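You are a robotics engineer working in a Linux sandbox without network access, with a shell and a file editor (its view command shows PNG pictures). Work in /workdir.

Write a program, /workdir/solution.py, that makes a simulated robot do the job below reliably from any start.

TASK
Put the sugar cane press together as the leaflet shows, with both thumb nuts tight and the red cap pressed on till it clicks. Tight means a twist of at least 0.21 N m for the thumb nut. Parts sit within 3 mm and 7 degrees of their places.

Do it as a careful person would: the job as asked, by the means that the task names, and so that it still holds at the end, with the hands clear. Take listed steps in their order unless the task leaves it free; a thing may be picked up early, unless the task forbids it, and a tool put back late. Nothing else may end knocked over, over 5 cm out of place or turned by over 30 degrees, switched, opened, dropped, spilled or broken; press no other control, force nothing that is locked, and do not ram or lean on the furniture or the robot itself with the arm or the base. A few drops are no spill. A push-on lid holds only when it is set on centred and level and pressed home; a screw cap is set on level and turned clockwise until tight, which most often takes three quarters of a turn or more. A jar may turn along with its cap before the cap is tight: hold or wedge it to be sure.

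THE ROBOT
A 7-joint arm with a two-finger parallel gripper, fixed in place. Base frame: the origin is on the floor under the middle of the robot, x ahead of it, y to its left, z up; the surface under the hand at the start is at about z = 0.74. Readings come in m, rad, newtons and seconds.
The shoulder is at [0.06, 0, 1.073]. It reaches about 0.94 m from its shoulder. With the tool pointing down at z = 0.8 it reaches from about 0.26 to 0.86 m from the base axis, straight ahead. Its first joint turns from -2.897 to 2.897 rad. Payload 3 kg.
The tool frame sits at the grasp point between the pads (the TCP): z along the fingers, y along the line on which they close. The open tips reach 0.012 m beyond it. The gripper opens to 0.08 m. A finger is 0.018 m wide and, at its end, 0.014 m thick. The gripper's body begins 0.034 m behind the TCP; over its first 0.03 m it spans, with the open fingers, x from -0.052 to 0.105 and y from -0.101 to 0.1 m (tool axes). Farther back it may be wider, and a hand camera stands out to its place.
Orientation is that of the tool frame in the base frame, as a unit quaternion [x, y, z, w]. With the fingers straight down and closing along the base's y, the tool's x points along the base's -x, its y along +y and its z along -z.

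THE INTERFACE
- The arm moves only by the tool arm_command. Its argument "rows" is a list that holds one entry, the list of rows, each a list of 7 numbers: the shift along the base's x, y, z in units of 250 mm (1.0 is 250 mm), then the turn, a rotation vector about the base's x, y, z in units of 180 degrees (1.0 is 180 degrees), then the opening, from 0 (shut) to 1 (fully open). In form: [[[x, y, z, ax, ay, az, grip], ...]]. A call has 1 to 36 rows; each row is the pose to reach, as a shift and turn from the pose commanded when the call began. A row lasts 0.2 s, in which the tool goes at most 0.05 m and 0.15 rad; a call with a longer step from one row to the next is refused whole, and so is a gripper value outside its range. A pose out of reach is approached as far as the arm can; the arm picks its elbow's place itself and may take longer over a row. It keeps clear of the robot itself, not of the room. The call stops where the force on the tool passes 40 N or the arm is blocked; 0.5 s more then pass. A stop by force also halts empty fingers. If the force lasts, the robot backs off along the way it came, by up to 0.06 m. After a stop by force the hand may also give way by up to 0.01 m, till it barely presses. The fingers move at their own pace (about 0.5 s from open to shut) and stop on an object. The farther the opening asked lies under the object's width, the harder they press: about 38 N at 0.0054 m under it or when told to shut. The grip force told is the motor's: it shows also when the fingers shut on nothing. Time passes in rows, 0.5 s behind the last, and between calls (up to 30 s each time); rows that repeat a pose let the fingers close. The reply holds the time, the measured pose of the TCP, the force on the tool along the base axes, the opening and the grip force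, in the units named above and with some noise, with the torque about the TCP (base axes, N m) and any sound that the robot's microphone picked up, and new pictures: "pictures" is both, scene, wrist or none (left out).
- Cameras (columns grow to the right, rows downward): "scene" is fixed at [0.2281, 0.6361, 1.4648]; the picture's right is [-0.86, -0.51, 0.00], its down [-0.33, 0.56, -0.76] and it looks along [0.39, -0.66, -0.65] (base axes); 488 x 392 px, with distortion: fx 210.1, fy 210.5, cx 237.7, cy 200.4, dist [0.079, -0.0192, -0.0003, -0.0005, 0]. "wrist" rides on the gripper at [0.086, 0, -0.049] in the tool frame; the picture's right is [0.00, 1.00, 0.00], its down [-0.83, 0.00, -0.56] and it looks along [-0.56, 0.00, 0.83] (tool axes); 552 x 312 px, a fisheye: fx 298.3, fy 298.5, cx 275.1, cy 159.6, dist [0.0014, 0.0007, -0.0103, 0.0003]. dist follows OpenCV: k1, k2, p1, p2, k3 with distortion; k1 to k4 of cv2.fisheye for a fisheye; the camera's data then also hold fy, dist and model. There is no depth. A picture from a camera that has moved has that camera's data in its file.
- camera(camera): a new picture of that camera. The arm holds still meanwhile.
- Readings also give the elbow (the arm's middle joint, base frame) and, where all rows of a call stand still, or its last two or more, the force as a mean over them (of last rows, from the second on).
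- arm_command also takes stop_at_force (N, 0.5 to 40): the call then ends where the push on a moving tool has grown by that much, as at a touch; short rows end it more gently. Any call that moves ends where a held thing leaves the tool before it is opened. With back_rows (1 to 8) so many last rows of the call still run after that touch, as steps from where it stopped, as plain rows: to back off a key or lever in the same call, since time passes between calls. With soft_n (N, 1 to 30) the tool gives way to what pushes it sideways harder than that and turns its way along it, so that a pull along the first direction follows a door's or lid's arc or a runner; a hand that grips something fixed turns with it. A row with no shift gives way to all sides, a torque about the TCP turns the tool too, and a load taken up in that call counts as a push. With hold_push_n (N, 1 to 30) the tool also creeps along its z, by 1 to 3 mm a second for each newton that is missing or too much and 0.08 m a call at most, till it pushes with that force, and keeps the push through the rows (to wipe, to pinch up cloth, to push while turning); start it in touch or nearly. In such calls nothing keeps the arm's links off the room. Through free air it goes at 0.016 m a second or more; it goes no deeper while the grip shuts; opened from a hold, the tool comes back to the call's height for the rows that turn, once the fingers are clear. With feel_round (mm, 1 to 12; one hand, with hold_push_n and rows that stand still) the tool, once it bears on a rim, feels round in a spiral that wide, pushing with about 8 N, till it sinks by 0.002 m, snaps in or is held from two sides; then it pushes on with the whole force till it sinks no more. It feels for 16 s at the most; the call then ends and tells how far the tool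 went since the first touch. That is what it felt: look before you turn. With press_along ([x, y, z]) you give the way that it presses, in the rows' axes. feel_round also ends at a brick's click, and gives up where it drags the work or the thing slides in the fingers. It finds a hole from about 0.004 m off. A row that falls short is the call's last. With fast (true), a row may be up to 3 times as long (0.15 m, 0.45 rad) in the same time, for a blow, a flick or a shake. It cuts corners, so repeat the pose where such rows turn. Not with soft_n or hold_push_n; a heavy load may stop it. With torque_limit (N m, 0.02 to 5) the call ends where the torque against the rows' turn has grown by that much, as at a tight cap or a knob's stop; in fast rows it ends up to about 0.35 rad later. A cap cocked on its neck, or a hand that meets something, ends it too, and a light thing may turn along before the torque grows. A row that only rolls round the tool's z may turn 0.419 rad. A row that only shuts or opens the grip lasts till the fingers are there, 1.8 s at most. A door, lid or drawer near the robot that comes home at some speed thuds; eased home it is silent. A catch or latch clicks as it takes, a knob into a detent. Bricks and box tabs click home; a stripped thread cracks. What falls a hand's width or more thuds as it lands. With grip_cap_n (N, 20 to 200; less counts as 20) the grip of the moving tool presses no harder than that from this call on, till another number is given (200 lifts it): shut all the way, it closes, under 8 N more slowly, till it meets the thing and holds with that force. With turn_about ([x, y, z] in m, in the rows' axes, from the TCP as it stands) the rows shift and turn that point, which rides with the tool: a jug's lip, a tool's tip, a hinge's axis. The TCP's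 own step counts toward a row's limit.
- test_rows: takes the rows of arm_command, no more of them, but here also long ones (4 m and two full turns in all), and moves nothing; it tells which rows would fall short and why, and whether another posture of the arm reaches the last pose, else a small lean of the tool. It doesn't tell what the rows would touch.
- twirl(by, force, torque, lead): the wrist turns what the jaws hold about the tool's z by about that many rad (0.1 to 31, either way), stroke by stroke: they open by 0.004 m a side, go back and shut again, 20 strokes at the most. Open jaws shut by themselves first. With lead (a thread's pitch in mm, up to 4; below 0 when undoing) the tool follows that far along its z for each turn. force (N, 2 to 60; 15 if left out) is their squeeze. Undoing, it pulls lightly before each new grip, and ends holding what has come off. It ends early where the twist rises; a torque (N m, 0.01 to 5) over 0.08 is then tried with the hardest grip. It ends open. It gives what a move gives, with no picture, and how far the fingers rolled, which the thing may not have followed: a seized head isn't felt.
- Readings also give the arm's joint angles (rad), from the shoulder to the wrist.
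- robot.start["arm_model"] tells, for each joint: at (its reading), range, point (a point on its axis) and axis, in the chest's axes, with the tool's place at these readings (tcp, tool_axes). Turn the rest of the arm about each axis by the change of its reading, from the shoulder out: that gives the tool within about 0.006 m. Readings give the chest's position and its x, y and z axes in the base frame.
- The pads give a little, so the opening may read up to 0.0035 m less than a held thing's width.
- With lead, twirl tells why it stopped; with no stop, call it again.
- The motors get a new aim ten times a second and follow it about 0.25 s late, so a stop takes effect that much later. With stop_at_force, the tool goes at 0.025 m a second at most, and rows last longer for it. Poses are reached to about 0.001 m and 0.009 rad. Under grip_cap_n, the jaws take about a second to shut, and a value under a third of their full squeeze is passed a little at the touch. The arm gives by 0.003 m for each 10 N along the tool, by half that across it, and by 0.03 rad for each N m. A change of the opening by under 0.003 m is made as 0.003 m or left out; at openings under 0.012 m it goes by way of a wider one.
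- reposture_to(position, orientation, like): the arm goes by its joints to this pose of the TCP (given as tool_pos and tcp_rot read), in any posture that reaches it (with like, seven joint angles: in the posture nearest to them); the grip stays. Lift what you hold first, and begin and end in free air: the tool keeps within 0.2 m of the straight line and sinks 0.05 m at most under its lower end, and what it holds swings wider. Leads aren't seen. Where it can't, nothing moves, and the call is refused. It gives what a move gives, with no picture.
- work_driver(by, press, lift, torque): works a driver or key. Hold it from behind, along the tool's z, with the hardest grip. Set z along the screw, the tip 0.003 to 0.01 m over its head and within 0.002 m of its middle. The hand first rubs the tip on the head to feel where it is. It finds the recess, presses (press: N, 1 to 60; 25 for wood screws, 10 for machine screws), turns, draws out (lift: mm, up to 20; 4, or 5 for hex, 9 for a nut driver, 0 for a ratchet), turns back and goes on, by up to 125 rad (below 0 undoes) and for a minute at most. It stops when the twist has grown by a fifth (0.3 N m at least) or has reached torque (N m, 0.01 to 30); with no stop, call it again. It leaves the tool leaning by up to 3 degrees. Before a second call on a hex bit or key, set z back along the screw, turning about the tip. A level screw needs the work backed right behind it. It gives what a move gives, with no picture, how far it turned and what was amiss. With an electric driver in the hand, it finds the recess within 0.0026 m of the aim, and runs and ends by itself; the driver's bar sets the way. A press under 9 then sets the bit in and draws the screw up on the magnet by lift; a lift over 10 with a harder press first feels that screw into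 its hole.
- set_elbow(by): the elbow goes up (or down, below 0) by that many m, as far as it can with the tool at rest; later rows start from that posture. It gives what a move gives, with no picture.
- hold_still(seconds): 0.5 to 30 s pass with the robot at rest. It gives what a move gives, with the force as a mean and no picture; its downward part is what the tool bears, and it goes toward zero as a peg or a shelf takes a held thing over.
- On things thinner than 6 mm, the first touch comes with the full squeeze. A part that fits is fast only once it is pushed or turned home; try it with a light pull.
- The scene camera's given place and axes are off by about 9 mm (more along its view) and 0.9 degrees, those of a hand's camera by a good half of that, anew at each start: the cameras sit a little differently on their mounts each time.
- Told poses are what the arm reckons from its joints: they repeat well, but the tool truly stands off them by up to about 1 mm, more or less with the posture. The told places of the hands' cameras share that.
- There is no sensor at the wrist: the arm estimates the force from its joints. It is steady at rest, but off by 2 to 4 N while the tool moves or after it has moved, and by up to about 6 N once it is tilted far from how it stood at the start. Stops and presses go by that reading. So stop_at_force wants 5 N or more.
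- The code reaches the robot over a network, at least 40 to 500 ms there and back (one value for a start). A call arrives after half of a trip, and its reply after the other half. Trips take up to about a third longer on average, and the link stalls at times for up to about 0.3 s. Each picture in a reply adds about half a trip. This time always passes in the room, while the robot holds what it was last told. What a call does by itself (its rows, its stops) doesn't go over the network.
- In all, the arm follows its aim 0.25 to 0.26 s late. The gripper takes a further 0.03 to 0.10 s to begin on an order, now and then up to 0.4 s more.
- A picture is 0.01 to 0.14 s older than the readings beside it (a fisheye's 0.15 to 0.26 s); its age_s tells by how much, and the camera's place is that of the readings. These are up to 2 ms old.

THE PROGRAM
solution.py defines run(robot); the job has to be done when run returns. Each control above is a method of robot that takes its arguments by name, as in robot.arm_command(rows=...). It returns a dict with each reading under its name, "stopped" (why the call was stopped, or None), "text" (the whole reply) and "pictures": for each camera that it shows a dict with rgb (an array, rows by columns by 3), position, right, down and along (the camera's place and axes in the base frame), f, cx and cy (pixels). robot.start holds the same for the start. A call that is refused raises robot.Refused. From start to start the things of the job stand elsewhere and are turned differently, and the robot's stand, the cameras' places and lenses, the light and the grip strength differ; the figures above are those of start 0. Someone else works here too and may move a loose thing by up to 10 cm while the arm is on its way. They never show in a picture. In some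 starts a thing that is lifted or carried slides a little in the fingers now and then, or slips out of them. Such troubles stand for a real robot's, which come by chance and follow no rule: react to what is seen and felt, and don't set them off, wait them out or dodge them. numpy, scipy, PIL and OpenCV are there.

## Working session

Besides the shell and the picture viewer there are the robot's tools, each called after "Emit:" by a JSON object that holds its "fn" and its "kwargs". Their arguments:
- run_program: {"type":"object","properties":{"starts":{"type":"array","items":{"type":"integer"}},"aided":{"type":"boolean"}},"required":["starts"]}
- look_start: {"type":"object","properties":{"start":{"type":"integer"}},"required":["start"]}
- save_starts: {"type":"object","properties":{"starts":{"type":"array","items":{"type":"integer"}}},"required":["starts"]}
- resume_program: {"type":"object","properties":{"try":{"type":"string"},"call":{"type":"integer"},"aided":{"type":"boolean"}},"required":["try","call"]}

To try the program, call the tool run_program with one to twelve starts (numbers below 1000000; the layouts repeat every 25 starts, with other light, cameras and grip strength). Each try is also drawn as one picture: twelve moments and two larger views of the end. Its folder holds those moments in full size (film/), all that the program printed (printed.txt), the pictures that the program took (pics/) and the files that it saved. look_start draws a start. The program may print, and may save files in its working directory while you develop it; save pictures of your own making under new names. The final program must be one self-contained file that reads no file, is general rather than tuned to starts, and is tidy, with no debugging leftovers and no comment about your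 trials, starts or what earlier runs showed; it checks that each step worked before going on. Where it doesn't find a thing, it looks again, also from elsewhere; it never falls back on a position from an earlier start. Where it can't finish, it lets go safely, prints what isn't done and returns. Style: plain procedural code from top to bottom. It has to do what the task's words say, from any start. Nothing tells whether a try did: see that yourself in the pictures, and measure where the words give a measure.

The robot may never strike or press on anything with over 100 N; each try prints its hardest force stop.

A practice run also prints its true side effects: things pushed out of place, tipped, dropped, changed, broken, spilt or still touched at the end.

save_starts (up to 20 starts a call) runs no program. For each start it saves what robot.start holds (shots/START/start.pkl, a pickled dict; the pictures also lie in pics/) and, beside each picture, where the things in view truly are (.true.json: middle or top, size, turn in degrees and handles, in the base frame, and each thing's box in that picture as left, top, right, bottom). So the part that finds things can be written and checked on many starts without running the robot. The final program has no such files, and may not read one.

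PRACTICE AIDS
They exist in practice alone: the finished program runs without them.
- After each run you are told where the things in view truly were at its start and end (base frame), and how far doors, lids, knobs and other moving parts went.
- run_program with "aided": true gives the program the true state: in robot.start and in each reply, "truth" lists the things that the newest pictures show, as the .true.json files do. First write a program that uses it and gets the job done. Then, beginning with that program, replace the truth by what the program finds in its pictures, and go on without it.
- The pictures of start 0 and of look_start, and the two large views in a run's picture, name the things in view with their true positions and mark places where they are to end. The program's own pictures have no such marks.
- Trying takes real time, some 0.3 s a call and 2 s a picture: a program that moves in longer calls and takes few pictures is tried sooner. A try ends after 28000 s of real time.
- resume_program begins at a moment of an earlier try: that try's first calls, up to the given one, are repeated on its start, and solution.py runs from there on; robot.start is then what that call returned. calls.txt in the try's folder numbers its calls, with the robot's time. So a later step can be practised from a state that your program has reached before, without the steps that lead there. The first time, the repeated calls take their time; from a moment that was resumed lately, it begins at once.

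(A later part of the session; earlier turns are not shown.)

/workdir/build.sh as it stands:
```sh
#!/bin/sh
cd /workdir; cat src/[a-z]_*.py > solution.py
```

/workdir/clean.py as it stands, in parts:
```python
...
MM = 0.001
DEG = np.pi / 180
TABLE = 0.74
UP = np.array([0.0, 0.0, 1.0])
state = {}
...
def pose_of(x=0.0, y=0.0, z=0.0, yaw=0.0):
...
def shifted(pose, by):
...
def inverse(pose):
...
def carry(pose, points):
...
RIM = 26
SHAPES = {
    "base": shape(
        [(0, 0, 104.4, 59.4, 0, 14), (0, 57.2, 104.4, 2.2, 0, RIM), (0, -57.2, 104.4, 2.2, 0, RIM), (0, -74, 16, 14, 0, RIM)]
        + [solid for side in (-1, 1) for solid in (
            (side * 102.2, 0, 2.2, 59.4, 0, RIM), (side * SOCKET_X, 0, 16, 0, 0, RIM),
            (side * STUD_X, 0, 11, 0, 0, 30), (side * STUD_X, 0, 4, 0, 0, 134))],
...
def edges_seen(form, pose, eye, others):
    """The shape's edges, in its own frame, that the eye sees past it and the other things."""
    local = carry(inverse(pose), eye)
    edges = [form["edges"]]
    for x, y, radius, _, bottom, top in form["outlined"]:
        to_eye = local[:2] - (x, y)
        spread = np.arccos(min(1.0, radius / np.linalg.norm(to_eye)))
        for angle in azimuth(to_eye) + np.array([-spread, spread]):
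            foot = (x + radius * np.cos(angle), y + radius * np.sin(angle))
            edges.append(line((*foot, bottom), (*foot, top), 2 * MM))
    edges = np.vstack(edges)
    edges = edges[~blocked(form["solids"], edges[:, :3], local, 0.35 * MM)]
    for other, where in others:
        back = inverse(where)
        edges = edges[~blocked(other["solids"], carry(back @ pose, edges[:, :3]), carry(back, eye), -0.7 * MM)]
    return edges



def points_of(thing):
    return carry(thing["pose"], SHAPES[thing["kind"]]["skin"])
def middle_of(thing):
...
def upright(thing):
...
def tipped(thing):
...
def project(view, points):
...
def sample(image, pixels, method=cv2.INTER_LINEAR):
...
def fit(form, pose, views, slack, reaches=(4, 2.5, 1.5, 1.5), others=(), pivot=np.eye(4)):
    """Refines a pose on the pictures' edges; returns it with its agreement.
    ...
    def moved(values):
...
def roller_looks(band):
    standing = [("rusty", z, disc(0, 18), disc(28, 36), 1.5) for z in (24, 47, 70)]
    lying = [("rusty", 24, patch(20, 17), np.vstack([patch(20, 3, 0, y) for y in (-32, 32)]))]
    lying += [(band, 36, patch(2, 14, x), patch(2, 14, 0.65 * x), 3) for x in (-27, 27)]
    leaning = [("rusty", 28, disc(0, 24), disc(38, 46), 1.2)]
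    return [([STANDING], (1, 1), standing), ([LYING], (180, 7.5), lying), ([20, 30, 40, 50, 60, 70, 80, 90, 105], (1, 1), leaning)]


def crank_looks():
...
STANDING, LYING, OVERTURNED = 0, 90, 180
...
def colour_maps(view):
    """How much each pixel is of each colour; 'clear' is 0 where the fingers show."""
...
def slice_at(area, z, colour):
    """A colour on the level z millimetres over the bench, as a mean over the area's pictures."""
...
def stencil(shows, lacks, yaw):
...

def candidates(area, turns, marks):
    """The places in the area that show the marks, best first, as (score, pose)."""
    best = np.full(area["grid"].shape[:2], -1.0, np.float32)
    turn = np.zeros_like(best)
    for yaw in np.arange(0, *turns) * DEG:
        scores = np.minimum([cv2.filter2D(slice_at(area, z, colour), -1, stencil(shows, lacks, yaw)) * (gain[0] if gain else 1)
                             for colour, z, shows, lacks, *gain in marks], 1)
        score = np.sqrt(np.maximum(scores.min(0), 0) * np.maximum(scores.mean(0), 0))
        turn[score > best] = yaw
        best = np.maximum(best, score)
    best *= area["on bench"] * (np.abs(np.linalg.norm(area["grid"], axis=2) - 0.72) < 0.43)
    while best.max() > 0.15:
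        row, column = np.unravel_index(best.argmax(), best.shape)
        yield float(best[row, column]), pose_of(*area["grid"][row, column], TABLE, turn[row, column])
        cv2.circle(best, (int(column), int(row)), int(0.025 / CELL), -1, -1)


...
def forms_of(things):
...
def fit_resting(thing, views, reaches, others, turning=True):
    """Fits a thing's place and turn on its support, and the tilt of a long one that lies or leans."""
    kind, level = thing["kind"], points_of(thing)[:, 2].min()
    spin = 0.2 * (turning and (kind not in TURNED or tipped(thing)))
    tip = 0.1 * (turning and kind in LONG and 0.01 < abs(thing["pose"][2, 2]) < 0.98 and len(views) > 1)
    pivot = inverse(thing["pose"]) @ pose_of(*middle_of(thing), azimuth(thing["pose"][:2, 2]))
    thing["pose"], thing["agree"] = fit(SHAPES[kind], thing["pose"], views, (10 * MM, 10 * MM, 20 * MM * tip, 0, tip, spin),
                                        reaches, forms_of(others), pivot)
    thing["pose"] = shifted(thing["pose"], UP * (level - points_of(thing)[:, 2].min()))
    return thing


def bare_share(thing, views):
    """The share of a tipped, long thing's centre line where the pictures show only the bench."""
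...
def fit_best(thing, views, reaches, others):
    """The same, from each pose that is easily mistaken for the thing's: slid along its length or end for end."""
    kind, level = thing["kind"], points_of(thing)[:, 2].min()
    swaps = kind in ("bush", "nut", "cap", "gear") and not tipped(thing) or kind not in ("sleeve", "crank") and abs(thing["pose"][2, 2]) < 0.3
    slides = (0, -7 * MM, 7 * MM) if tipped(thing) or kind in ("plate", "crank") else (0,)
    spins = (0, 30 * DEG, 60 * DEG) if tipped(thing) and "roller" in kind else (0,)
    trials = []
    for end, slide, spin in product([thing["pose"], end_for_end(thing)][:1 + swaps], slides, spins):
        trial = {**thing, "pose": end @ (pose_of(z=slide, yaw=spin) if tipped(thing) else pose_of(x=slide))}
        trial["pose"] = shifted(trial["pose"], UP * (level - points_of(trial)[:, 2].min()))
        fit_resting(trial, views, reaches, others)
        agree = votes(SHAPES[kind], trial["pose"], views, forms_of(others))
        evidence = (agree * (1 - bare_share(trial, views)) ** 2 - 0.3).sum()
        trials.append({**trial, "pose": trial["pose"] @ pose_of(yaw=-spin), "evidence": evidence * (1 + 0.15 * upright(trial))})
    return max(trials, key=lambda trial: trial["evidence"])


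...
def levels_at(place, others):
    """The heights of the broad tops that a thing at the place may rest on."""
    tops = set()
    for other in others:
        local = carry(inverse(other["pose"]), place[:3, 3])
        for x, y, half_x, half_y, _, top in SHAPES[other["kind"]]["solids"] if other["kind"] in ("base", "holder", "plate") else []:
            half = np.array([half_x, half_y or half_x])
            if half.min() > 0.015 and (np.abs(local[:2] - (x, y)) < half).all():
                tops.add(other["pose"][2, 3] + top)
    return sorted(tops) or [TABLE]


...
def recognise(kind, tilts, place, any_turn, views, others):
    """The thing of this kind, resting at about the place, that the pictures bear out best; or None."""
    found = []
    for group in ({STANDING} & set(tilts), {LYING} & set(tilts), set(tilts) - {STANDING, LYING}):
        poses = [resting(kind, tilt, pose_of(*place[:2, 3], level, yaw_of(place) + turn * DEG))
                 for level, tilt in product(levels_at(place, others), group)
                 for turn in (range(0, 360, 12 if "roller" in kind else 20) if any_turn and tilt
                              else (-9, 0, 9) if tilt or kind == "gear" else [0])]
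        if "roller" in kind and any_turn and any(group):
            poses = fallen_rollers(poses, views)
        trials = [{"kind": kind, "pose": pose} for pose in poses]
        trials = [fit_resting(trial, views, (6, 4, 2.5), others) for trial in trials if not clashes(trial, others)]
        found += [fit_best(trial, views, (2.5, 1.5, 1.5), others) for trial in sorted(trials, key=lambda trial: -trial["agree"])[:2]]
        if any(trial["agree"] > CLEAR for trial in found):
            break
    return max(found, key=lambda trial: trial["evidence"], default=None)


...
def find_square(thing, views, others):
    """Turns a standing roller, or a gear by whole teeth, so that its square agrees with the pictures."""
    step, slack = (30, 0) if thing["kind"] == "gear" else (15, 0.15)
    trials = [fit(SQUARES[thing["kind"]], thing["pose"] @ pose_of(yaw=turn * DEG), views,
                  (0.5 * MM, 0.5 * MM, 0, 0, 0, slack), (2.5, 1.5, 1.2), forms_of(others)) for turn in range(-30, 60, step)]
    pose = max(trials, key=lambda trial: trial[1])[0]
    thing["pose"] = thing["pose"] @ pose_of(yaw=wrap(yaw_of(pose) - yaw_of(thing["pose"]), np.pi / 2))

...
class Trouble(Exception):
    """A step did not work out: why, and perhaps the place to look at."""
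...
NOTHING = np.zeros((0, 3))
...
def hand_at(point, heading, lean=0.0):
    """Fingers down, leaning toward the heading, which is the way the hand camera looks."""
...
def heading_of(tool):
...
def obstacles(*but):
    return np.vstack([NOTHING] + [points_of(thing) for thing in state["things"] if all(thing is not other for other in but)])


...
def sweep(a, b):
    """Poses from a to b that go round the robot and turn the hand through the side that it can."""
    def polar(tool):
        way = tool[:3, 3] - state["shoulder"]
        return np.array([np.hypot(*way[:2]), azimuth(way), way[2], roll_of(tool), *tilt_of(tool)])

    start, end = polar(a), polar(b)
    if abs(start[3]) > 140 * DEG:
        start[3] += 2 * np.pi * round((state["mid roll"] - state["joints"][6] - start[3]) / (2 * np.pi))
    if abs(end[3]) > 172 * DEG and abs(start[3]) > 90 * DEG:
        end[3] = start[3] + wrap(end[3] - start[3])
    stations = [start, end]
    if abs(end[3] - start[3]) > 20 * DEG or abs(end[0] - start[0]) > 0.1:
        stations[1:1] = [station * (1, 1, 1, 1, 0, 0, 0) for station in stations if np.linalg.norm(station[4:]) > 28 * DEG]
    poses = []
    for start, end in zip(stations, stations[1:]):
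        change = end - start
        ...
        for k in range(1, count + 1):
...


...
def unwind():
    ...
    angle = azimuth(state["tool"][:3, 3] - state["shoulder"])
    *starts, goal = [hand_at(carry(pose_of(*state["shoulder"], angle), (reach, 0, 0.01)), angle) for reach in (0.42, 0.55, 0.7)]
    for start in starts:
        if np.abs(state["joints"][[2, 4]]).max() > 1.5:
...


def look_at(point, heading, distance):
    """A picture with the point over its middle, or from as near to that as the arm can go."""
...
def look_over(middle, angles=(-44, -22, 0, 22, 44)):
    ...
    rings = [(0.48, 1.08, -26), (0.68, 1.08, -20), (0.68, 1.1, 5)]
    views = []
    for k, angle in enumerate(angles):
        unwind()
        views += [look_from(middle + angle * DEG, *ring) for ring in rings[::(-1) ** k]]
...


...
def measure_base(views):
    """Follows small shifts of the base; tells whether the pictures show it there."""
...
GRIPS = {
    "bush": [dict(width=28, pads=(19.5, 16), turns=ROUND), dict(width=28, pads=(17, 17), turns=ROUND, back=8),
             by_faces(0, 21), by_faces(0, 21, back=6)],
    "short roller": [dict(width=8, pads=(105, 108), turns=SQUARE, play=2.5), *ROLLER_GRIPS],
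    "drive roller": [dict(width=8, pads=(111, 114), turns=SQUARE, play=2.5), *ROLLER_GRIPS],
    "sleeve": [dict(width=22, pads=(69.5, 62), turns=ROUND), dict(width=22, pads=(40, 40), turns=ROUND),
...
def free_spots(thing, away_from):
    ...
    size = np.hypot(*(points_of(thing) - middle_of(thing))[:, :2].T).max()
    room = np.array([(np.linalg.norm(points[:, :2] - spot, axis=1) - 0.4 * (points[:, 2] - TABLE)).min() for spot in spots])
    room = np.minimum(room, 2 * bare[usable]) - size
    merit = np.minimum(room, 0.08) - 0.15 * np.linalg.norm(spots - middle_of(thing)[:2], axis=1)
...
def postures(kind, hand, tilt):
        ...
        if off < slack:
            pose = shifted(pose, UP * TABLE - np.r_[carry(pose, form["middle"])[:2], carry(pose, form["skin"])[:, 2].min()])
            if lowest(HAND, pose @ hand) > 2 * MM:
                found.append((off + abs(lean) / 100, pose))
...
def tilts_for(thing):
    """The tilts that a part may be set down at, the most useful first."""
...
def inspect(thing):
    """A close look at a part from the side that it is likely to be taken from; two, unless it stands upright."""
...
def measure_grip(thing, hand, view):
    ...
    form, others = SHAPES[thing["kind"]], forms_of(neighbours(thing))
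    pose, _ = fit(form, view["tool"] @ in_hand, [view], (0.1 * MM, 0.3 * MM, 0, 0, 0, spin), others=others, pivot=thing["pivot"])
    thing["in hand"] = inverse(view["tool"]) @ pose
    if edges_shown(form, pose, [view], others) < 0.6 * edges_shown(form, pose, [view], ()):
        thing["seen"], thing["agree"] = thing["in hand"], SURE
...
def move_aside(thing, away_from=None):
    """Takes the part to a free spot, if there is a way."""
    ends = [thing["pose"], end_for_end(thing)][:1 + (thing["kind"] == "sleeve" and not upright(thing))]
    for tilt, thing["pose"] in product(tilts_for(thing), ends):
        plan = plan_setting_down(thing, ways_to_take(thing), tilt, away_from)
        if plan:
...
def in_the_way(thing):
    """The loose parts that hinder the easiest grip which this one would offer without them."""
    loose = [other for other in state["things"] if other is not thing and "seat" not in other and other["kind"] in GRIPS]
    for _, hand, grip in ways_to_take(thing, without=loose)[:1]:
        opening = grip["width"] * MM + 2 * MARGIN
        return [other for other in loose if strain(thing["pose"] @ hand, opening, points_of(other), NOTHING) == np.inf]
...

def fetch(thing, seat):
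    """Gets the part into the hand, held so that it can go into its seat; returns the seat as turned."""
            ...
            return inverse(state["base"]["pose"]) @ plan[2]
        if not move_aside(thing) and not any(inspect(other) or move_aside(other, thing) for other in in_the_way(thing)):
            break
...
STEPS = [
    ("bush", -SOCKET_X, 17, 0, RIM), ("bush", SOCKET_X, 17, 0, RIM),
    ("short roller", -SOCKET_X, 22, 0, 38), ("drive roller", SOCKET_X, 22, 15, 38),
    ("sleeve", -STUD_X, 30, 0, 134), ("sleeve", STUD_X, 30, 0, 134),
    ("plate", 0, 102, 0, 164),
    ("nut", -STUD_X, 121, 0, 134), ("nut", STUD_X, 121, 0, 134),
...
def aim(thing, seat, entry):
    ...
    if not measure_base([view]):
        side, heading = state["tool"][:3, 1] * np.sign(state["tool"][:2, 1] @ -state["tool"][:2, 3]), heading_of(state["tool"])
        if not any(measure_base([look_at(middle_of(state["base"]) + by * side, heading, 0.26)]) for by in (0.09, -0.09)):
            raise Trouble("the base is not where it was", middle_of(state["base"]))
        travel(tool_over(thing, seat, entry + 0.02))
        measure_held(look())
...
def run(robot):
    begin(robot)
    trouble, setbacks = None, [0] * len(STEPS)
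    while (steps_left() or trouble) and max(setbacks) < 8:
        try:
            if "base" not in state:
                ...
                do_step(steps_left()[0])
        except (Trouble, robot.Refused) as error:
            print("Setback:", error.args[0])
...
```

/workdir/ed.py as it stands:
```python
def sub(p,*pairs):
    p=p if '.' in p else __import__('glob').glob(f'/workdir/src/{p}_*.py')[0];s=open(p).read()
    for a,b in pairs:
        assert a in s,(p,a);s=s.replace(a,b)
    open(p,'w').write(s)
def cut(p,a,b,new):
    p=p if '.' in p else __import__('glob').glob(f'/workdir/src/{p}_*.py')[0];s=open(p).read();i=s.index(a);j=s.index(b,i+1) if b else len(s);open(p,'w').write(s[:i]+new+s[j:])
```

```bash
cd /workdir && cat > tidy1.py <<'E'
from ed import *
sub('b',
('''        [(0, 0, 104.4, 59.4, 0, 14), (0, 57.2, 104.4, 2.2, 0, RIM), (0, -57.2, 104.4, 2.2, 0, RIM), (0, -74, 16, 14, 0, RIM)]
''','''        [(0, 0, 104.4, 59.4, 0, 14), (0, 57.2, 104.4, 2.2, 0, RIM), (0, -57.2, 104.4, 2.2, 0, RIM),
         (0, -74, 16, 14, 0, RIM)]
'''),
('    return edges\n\n\n\ndef points_of','    return edges\n\n\ndef points_of'))
sub('d',
('''    return [([STANDING], (1, 1), standing), ([LYING], (180, 7.5), lying), ([20, 30, 40, 50, 60, 70, 80, 90, 105], (1, 1), leaning)]
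''','''    return [([STANDING], (1, 1), standing), ([LYING], (180, 7.5), lying),
            ([20, 30, 40, 50, 60, 70, 80, 90, 105], (1, 1), leaning)]
'''),
('''        scores = np.minimum([cv2.filter2D(slice_at(area, z, colour), -1, stencil(shows, lacks, yaw)) * (gain[0] if gain else 1)
                             for colour, z, shows, lacks, *gain in marks], 1)
''','''        scores = np.minimum([mark_scores(area, yaw, *mark) for mark in marks], 1)
'''),
('''def candidates(area, turns, marks):''','''def mark_scores(area, yaw, colour, z, shows, lacks, gain=1):
    return cv2.filter2D(slice_at(area, z, colour), -1, stencil(shows, lacks, yaw)) * gain


def candidates(area, turns, marks):'''),
('''    thing["pose"], thing["agree"] = fit(SHAPES[kind], thing["pose"], views, (10 * MM, 10 * MM, 20 * MM * tip, 0, tip, spin),
                                        reaches, forms_of(others), pivot)
''','''    slack = (10 * MM, 10 * MM, 20 * MM * tip, 0, tip, spin)
    thing["pose"], thing["agree"] = fit(SHAPES[kind], thing["pose"], views, slack, reaches, forms_of(others), pivot)
'''),
('''    swaps = kind in ("bush", "nut", "cap", "gear") and not tipped(thing) or kind not in ("sleeve", "crank") and abs(thing["pose"][2, 2]) < 0.3
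''','''    swaps = (kind in ("bush", "nut", "cap", "gear") and not tipped(thing)
             or kind not in ("sleeve", "crank") and abs(thing["pose"][2, 2]) < 0.3)
'''),
('''        evidence = (agree * (1 - bare_share(trial, views)) ** 2 - 0.3).sum()
        trials.append({**trial, "pose": trial["pose"] @ pose_of(yaw=-spin), "evidence": evidence * (1 + 0.15 * upright(trial))})
''','''        evidence = (agree * (1 - bare_share(trial, views)) ** 2 - 0.3).sum() * (1 + 0.15 * upright(trial))
        trials.append({**trial, "pose": trial["pose"] @ pose_of(yaw=-spin), "evidence": evidence})
'''),
('''    for other in others:
        local = carry(inverse(other["pose"]), place[:3, 3])
        for x, y, half_x, half_y, _, top in SHAPES[other["kind"]]["solids"] if other["kind"] in ("base", "holder", "plate") else []:
''','''    for other in others:
        if other["kind"] not in ("base", "holder", "plate"):
            continue
        local = carry(inverse(other["pose"]), place[:3, 3])
        for x, y, half_x, half_y, _, top in SHAPES[other["kind"]]["solids"]:
'''),
('''    trials = []
    for pose in poses:
        rust, steel = [np.mean([sample(colour_maps(view)[colour], project(view, carry(pose, points) + shifts[:, None]))
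                                for view in views], axis=(0, 2)) for colour, points in (("rusty", body), ("steel", spindle))]
        cover = rust * (0.75 + 0.25 * steel)
''','''
    def share(colour, points):
        shown = [sample(colour_maps(view)[colour], project(view, points + shifts[:, None])) for view in views]
        return np.mean(shown, axis=(0, 2))

    trials = []
    for pose in poses:
        cover = share("rusty", carry(pose, body)) * (0.75 + 0.25 * share("steel", carry(pose, spindle)))
'''),
('''        found += [fit_best(trial, views, (2.5, 1.5, 1.5), others) for trial in sorted(trials, key=lambda trial: -trial["agree"])[:2]]
''','''        trials.sort(key=lambda trial: -trial["agree"])
        found += [fit_best(trial, views, (2.5, 1.5, 1.5), others) for trial in trials[:2]]
'''),
('''                  (0.5 * MM, 0.5 * MM, 0, 0, 0, slack), (2.5, 1.5, 1.2), forms_of(others)) for turn in range(-30, 60, step)]
''','''                  (0.5 * MM, 0.5 * MM, 0, 0, 0, slack), (2.5, 1.5, 1.2), forms_of(others))
              for turn in range(-30, 60, step)]
'''))
sub('e',
('''    return np.vstack([NOTHING] + [points_of(thing) for thing in state["things"] if all(thing is not other for other in but)])
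''','''    things = [thing for thing in state["things"] if all(thing is not other for other in but)]
    return np.vstack([NOTHING, *map(points_of, things)])
'''),
('''        stations[1:1] = [station * (1, 1, 1, 1, 0, 0, 0) for station in stations if np.linalg.norm(station[4:]) > 28 * DEG]
''','''        stations[1:1] = [np.r_[station[:4], 0, 0, 0] for station in stations if np.linalg.norm(station[4:]) > 28 * DEG]
'''),
('''    *starts, goal = [hand_at(carry(pose_of(*state["shoulder"], angle), (reach, 0, 0.01)), angle) for reach in (0.42, 0.55, 0.7)]
''','''    ahead = pose_of(*state["shoulder"], angle)
    *starts, goal = [hand_at(carry(ahead, (reach, 0, 0.01)), angle) for reach in (0.42, 0.55, 0.7)]
'''))
sub('f',
('''    views = []
    for turn, z, back, side in ((180, 0.2, 0, 0), (90, 0.25, 0.03, 0.08), (0, 0.19, 0.02, -0.04), (-90, 0.21, 0.04, 0.05)):
''','''    stands = (180, 0.2, 0, 0), (90, 0.25, 0.03, 0.08), (0, 0.19, 0.02, -0.04), (-90, 0.21, 0.04, 0.05)
    views = []
    for turn, z, back, side in stands:
'''))
sub('g',
('''    room = np.array([(np.linalg.norm(points[:, :2] - spot, axis=1) - 0.4 * (points[:, 2] - TABLE)).min() for spot in spots])
''','''    berth = 0.4 * (points[:, 2] - TABLE)
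    room = np.array([(np.linalg.norm(points[:, :2] - spot, axis=1) - berth).min() for spot in spots])
'''),
('''            pose = shifted(pose, UP * TABLE - np.r_[carry(pose, form["middle"])[:2], carry(pose, form["skin"])[:, 2].min()])
''','''            foot = np.r_[carry(pose, form["middle"])[:2], carry(pose, form["skin"])[:, 2].min()]
            pose = shifted(pose, UP * TABLE - foot)
'''),
('''    pose, _ = fit(form, view["tool"] @ in_hand, [view], (0.1 * MM, 0.3 * MM, 0, 0, 0, spin), others=others, pivot=thing["pivot"])
''','''    pose, _ = fit(form, view["tool"] @ in_hand, [view], (0.1 * MM, 0.3 * MM, 0, 0, 0, spin),
                  others=others, pivot=thing["pivot"])
'''),
('''    loose = [other for other in state["things"] if other is not thing and "seat" not in other and other["kind"] in GRIPS]
''','''    loose = [other for other in state["things"]
             if other is not thing and "seat" not in other and other["kind"] in GRIPS]
'''),
('''    for tilt, thing["pose"] in product(tilts_for(thing), ends):
''','''    for tilt, pose in product(tilts_for(thing), ends):
        thing["pose"] = pose
'''),
('''def fetch(thing, seat):''','''def make_room(thing):
    """Moves a part that is in the thing's way, if one can be moved."""
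    for other in in_the_way(thing):
        inspect(other)
        if move_aside(other, thing):
            return True
    return False


def fetch(thing, seat):'''),
('''not any(inspect(other) or move_aside(other, thing) for other in in_the_way(thing)):''','''not make_room(thing):'''))
sub('h',
('''        side, heading = state["tool"][:3, 1] * np.sign(state["tool"][:2, 1] @ -state["tool"][:2, 3]), heading_of(state["tool"])
        if not any(measure_base([look_at(middle_of(state["base"]) + by * side, heading, 0.26)]) for by in (0.09, -0.09)):
            raise Trouble("the base is not where it was", middle_of(state["base"]))
''','''        tool, middle = state["tool"], middle_of(state["base"])
        side = tool[:3, 1] * np.sign(tool[:2, 1] @ -tool[:2, 3])
        if not any(measure_base([look_at(middle + by * side, heading_of(tool), 0.26)]) for by in (0.09, -0.09)):
            raise Trouble("the base is not where it was", middle)
'''))
# two blank lines before each section
import glob
for p in sorted(glob.glob('src/[a-z]_*.py')):
    s=open(p).read().strip('\n')+'\n'
    open(p,'w').write(s if 'a_head' in p else '\n\n'+s)
E
python3 tidy1.py && ./build.sh && cp solution.py clean.py && python3 -c "import solution" && awk 'length>120{print FILENAME":"FNR": "$0}' src/*.py; grep -n -B3 '^# ------' solution.py | head -70; wc solution.py
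```

```text
20-state = {}
21-
22-
23:# ---------------------------------------------------------------- poses
--
66-    return Rotation.from_matrix(b[:3, :3] @ a[:3, :3].T).as_rotvec()
67-
68-
69:# ---------------------------------------------------------------- shapes (millimetres)
--
257-    return found
258-
259-
260:# ---------------------------------------------------------------- pictures
--
390-ON_TABLE = (10 * MM, 10 * MM, 0, 0, 0, 0.2)
391-
392-
393:# ---------------------------------------------------------------- the base and the camera's mount
--
458-    return base
459-
460-
461:# ---------------------------------------------------------------- finding things by colour
--
613-        cv2.circle(best, (int(column), int(row)), int(0.025 / CELL), -1, -1)
614-
615-
616:# ---------------------------------------------------------------- telling things by their edges
--
769-    thing["pose"] = thing["pose"] @ pose_of(yaw=wrap(yaw_of(pose) - yaw_of(thing["pose"]), np.pi / 2))
770-
771-
772:# ---------------------------------------------------------------- the arm's reach and the room it needs
--
906-    return tool
907-
908-
909:# ---------------------------------------------------------------- moving
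--
1058-    return look()
1059-
1060-
1061:# ---------------------------------------------------------------- the survey
--
1217-        place_base(found[0]["pose"])
1218-
1219-
1220:# ---------------------------------------------------------------- choosing a grip
--
1410-    return [LYING, OVERTURNED] if lean_of(thing["pose"]) > 135 else [STANDING, LYING]
1411-
1412-
1413:# ---------------------------------------------------------------- picking up and setting down
--
1603-    raise Trouble(f"there is no way to take the {thing['kind']}")
1604-
1605-
1606:# ---------------------------------------------------------------- the steps of the leaflet
--
1764-    check_press(thing)
1765-
1766-
1767:# ---------------------------------------------------------------- the job
 1839 10972 84804 solution.py
```

```bash
cd /workdir; grep -l Traceback runs/0[34]*/printed.txt | head; ls runs | tail -3; ls runs/043_start137
```

```text
043_start144
043_start145
043_start146
calls.txt
film
film.png
logs.pkl
pics
printed.txt
solution.py
```

```bash
cd /workdir && python3 - <<'E'
from ed import *
sub('h',
('''    trouble, setbacks = None, [0] * len(STEPS)
''','''    trouble, setbacks = None, [0] * len(STEPS)
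    mishaps = (Trouble, ValueError, robot.Refused)
'''),
('except (Trouble, robot.Refused) as error:','except mishaps as error:'))
E
./build.sh && cp solution.py clean.py && python3 -c "import solution" && tail -32 solution.py && rm -rf src_044 && cp -r src src_044
```

```text
    note(start)
    state["camera"] = inverse(state["tool"]) @ camera_told(start["pictures"]["wrist"])


def steps_left():
    return [number for number in range(len(STEPS)) if not fitted(number)]


def run(robot):
    begin(robot)
    trouble, setbacks = None, [0] * len(STEPS)
    mishaps = (Trouble, ValueError, robot.Refused)
    while (steps_left() or trouble) and max(setbacks) < 8:
        try:
            if "base" not in state:
                first_survey()
            elif trouble:
                recover(trouble)
            trouble = None
            if steps_left():
                unwind()
                do_step(steps_left()[0])
        except mishaps as error:
            print("Setback:", error.args[0])
            trouble = error
            setbacks[min(steps_left(), default=-1)] += 1
    try:
        free_hand()
    except mishaps as error:
        print("Setback while letting go:", error.args[0])
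    left = [STEPS[number][0] for number in steps_left()]
    print("Not done: " + ", ".join(left) if left else "The press is together.")
```

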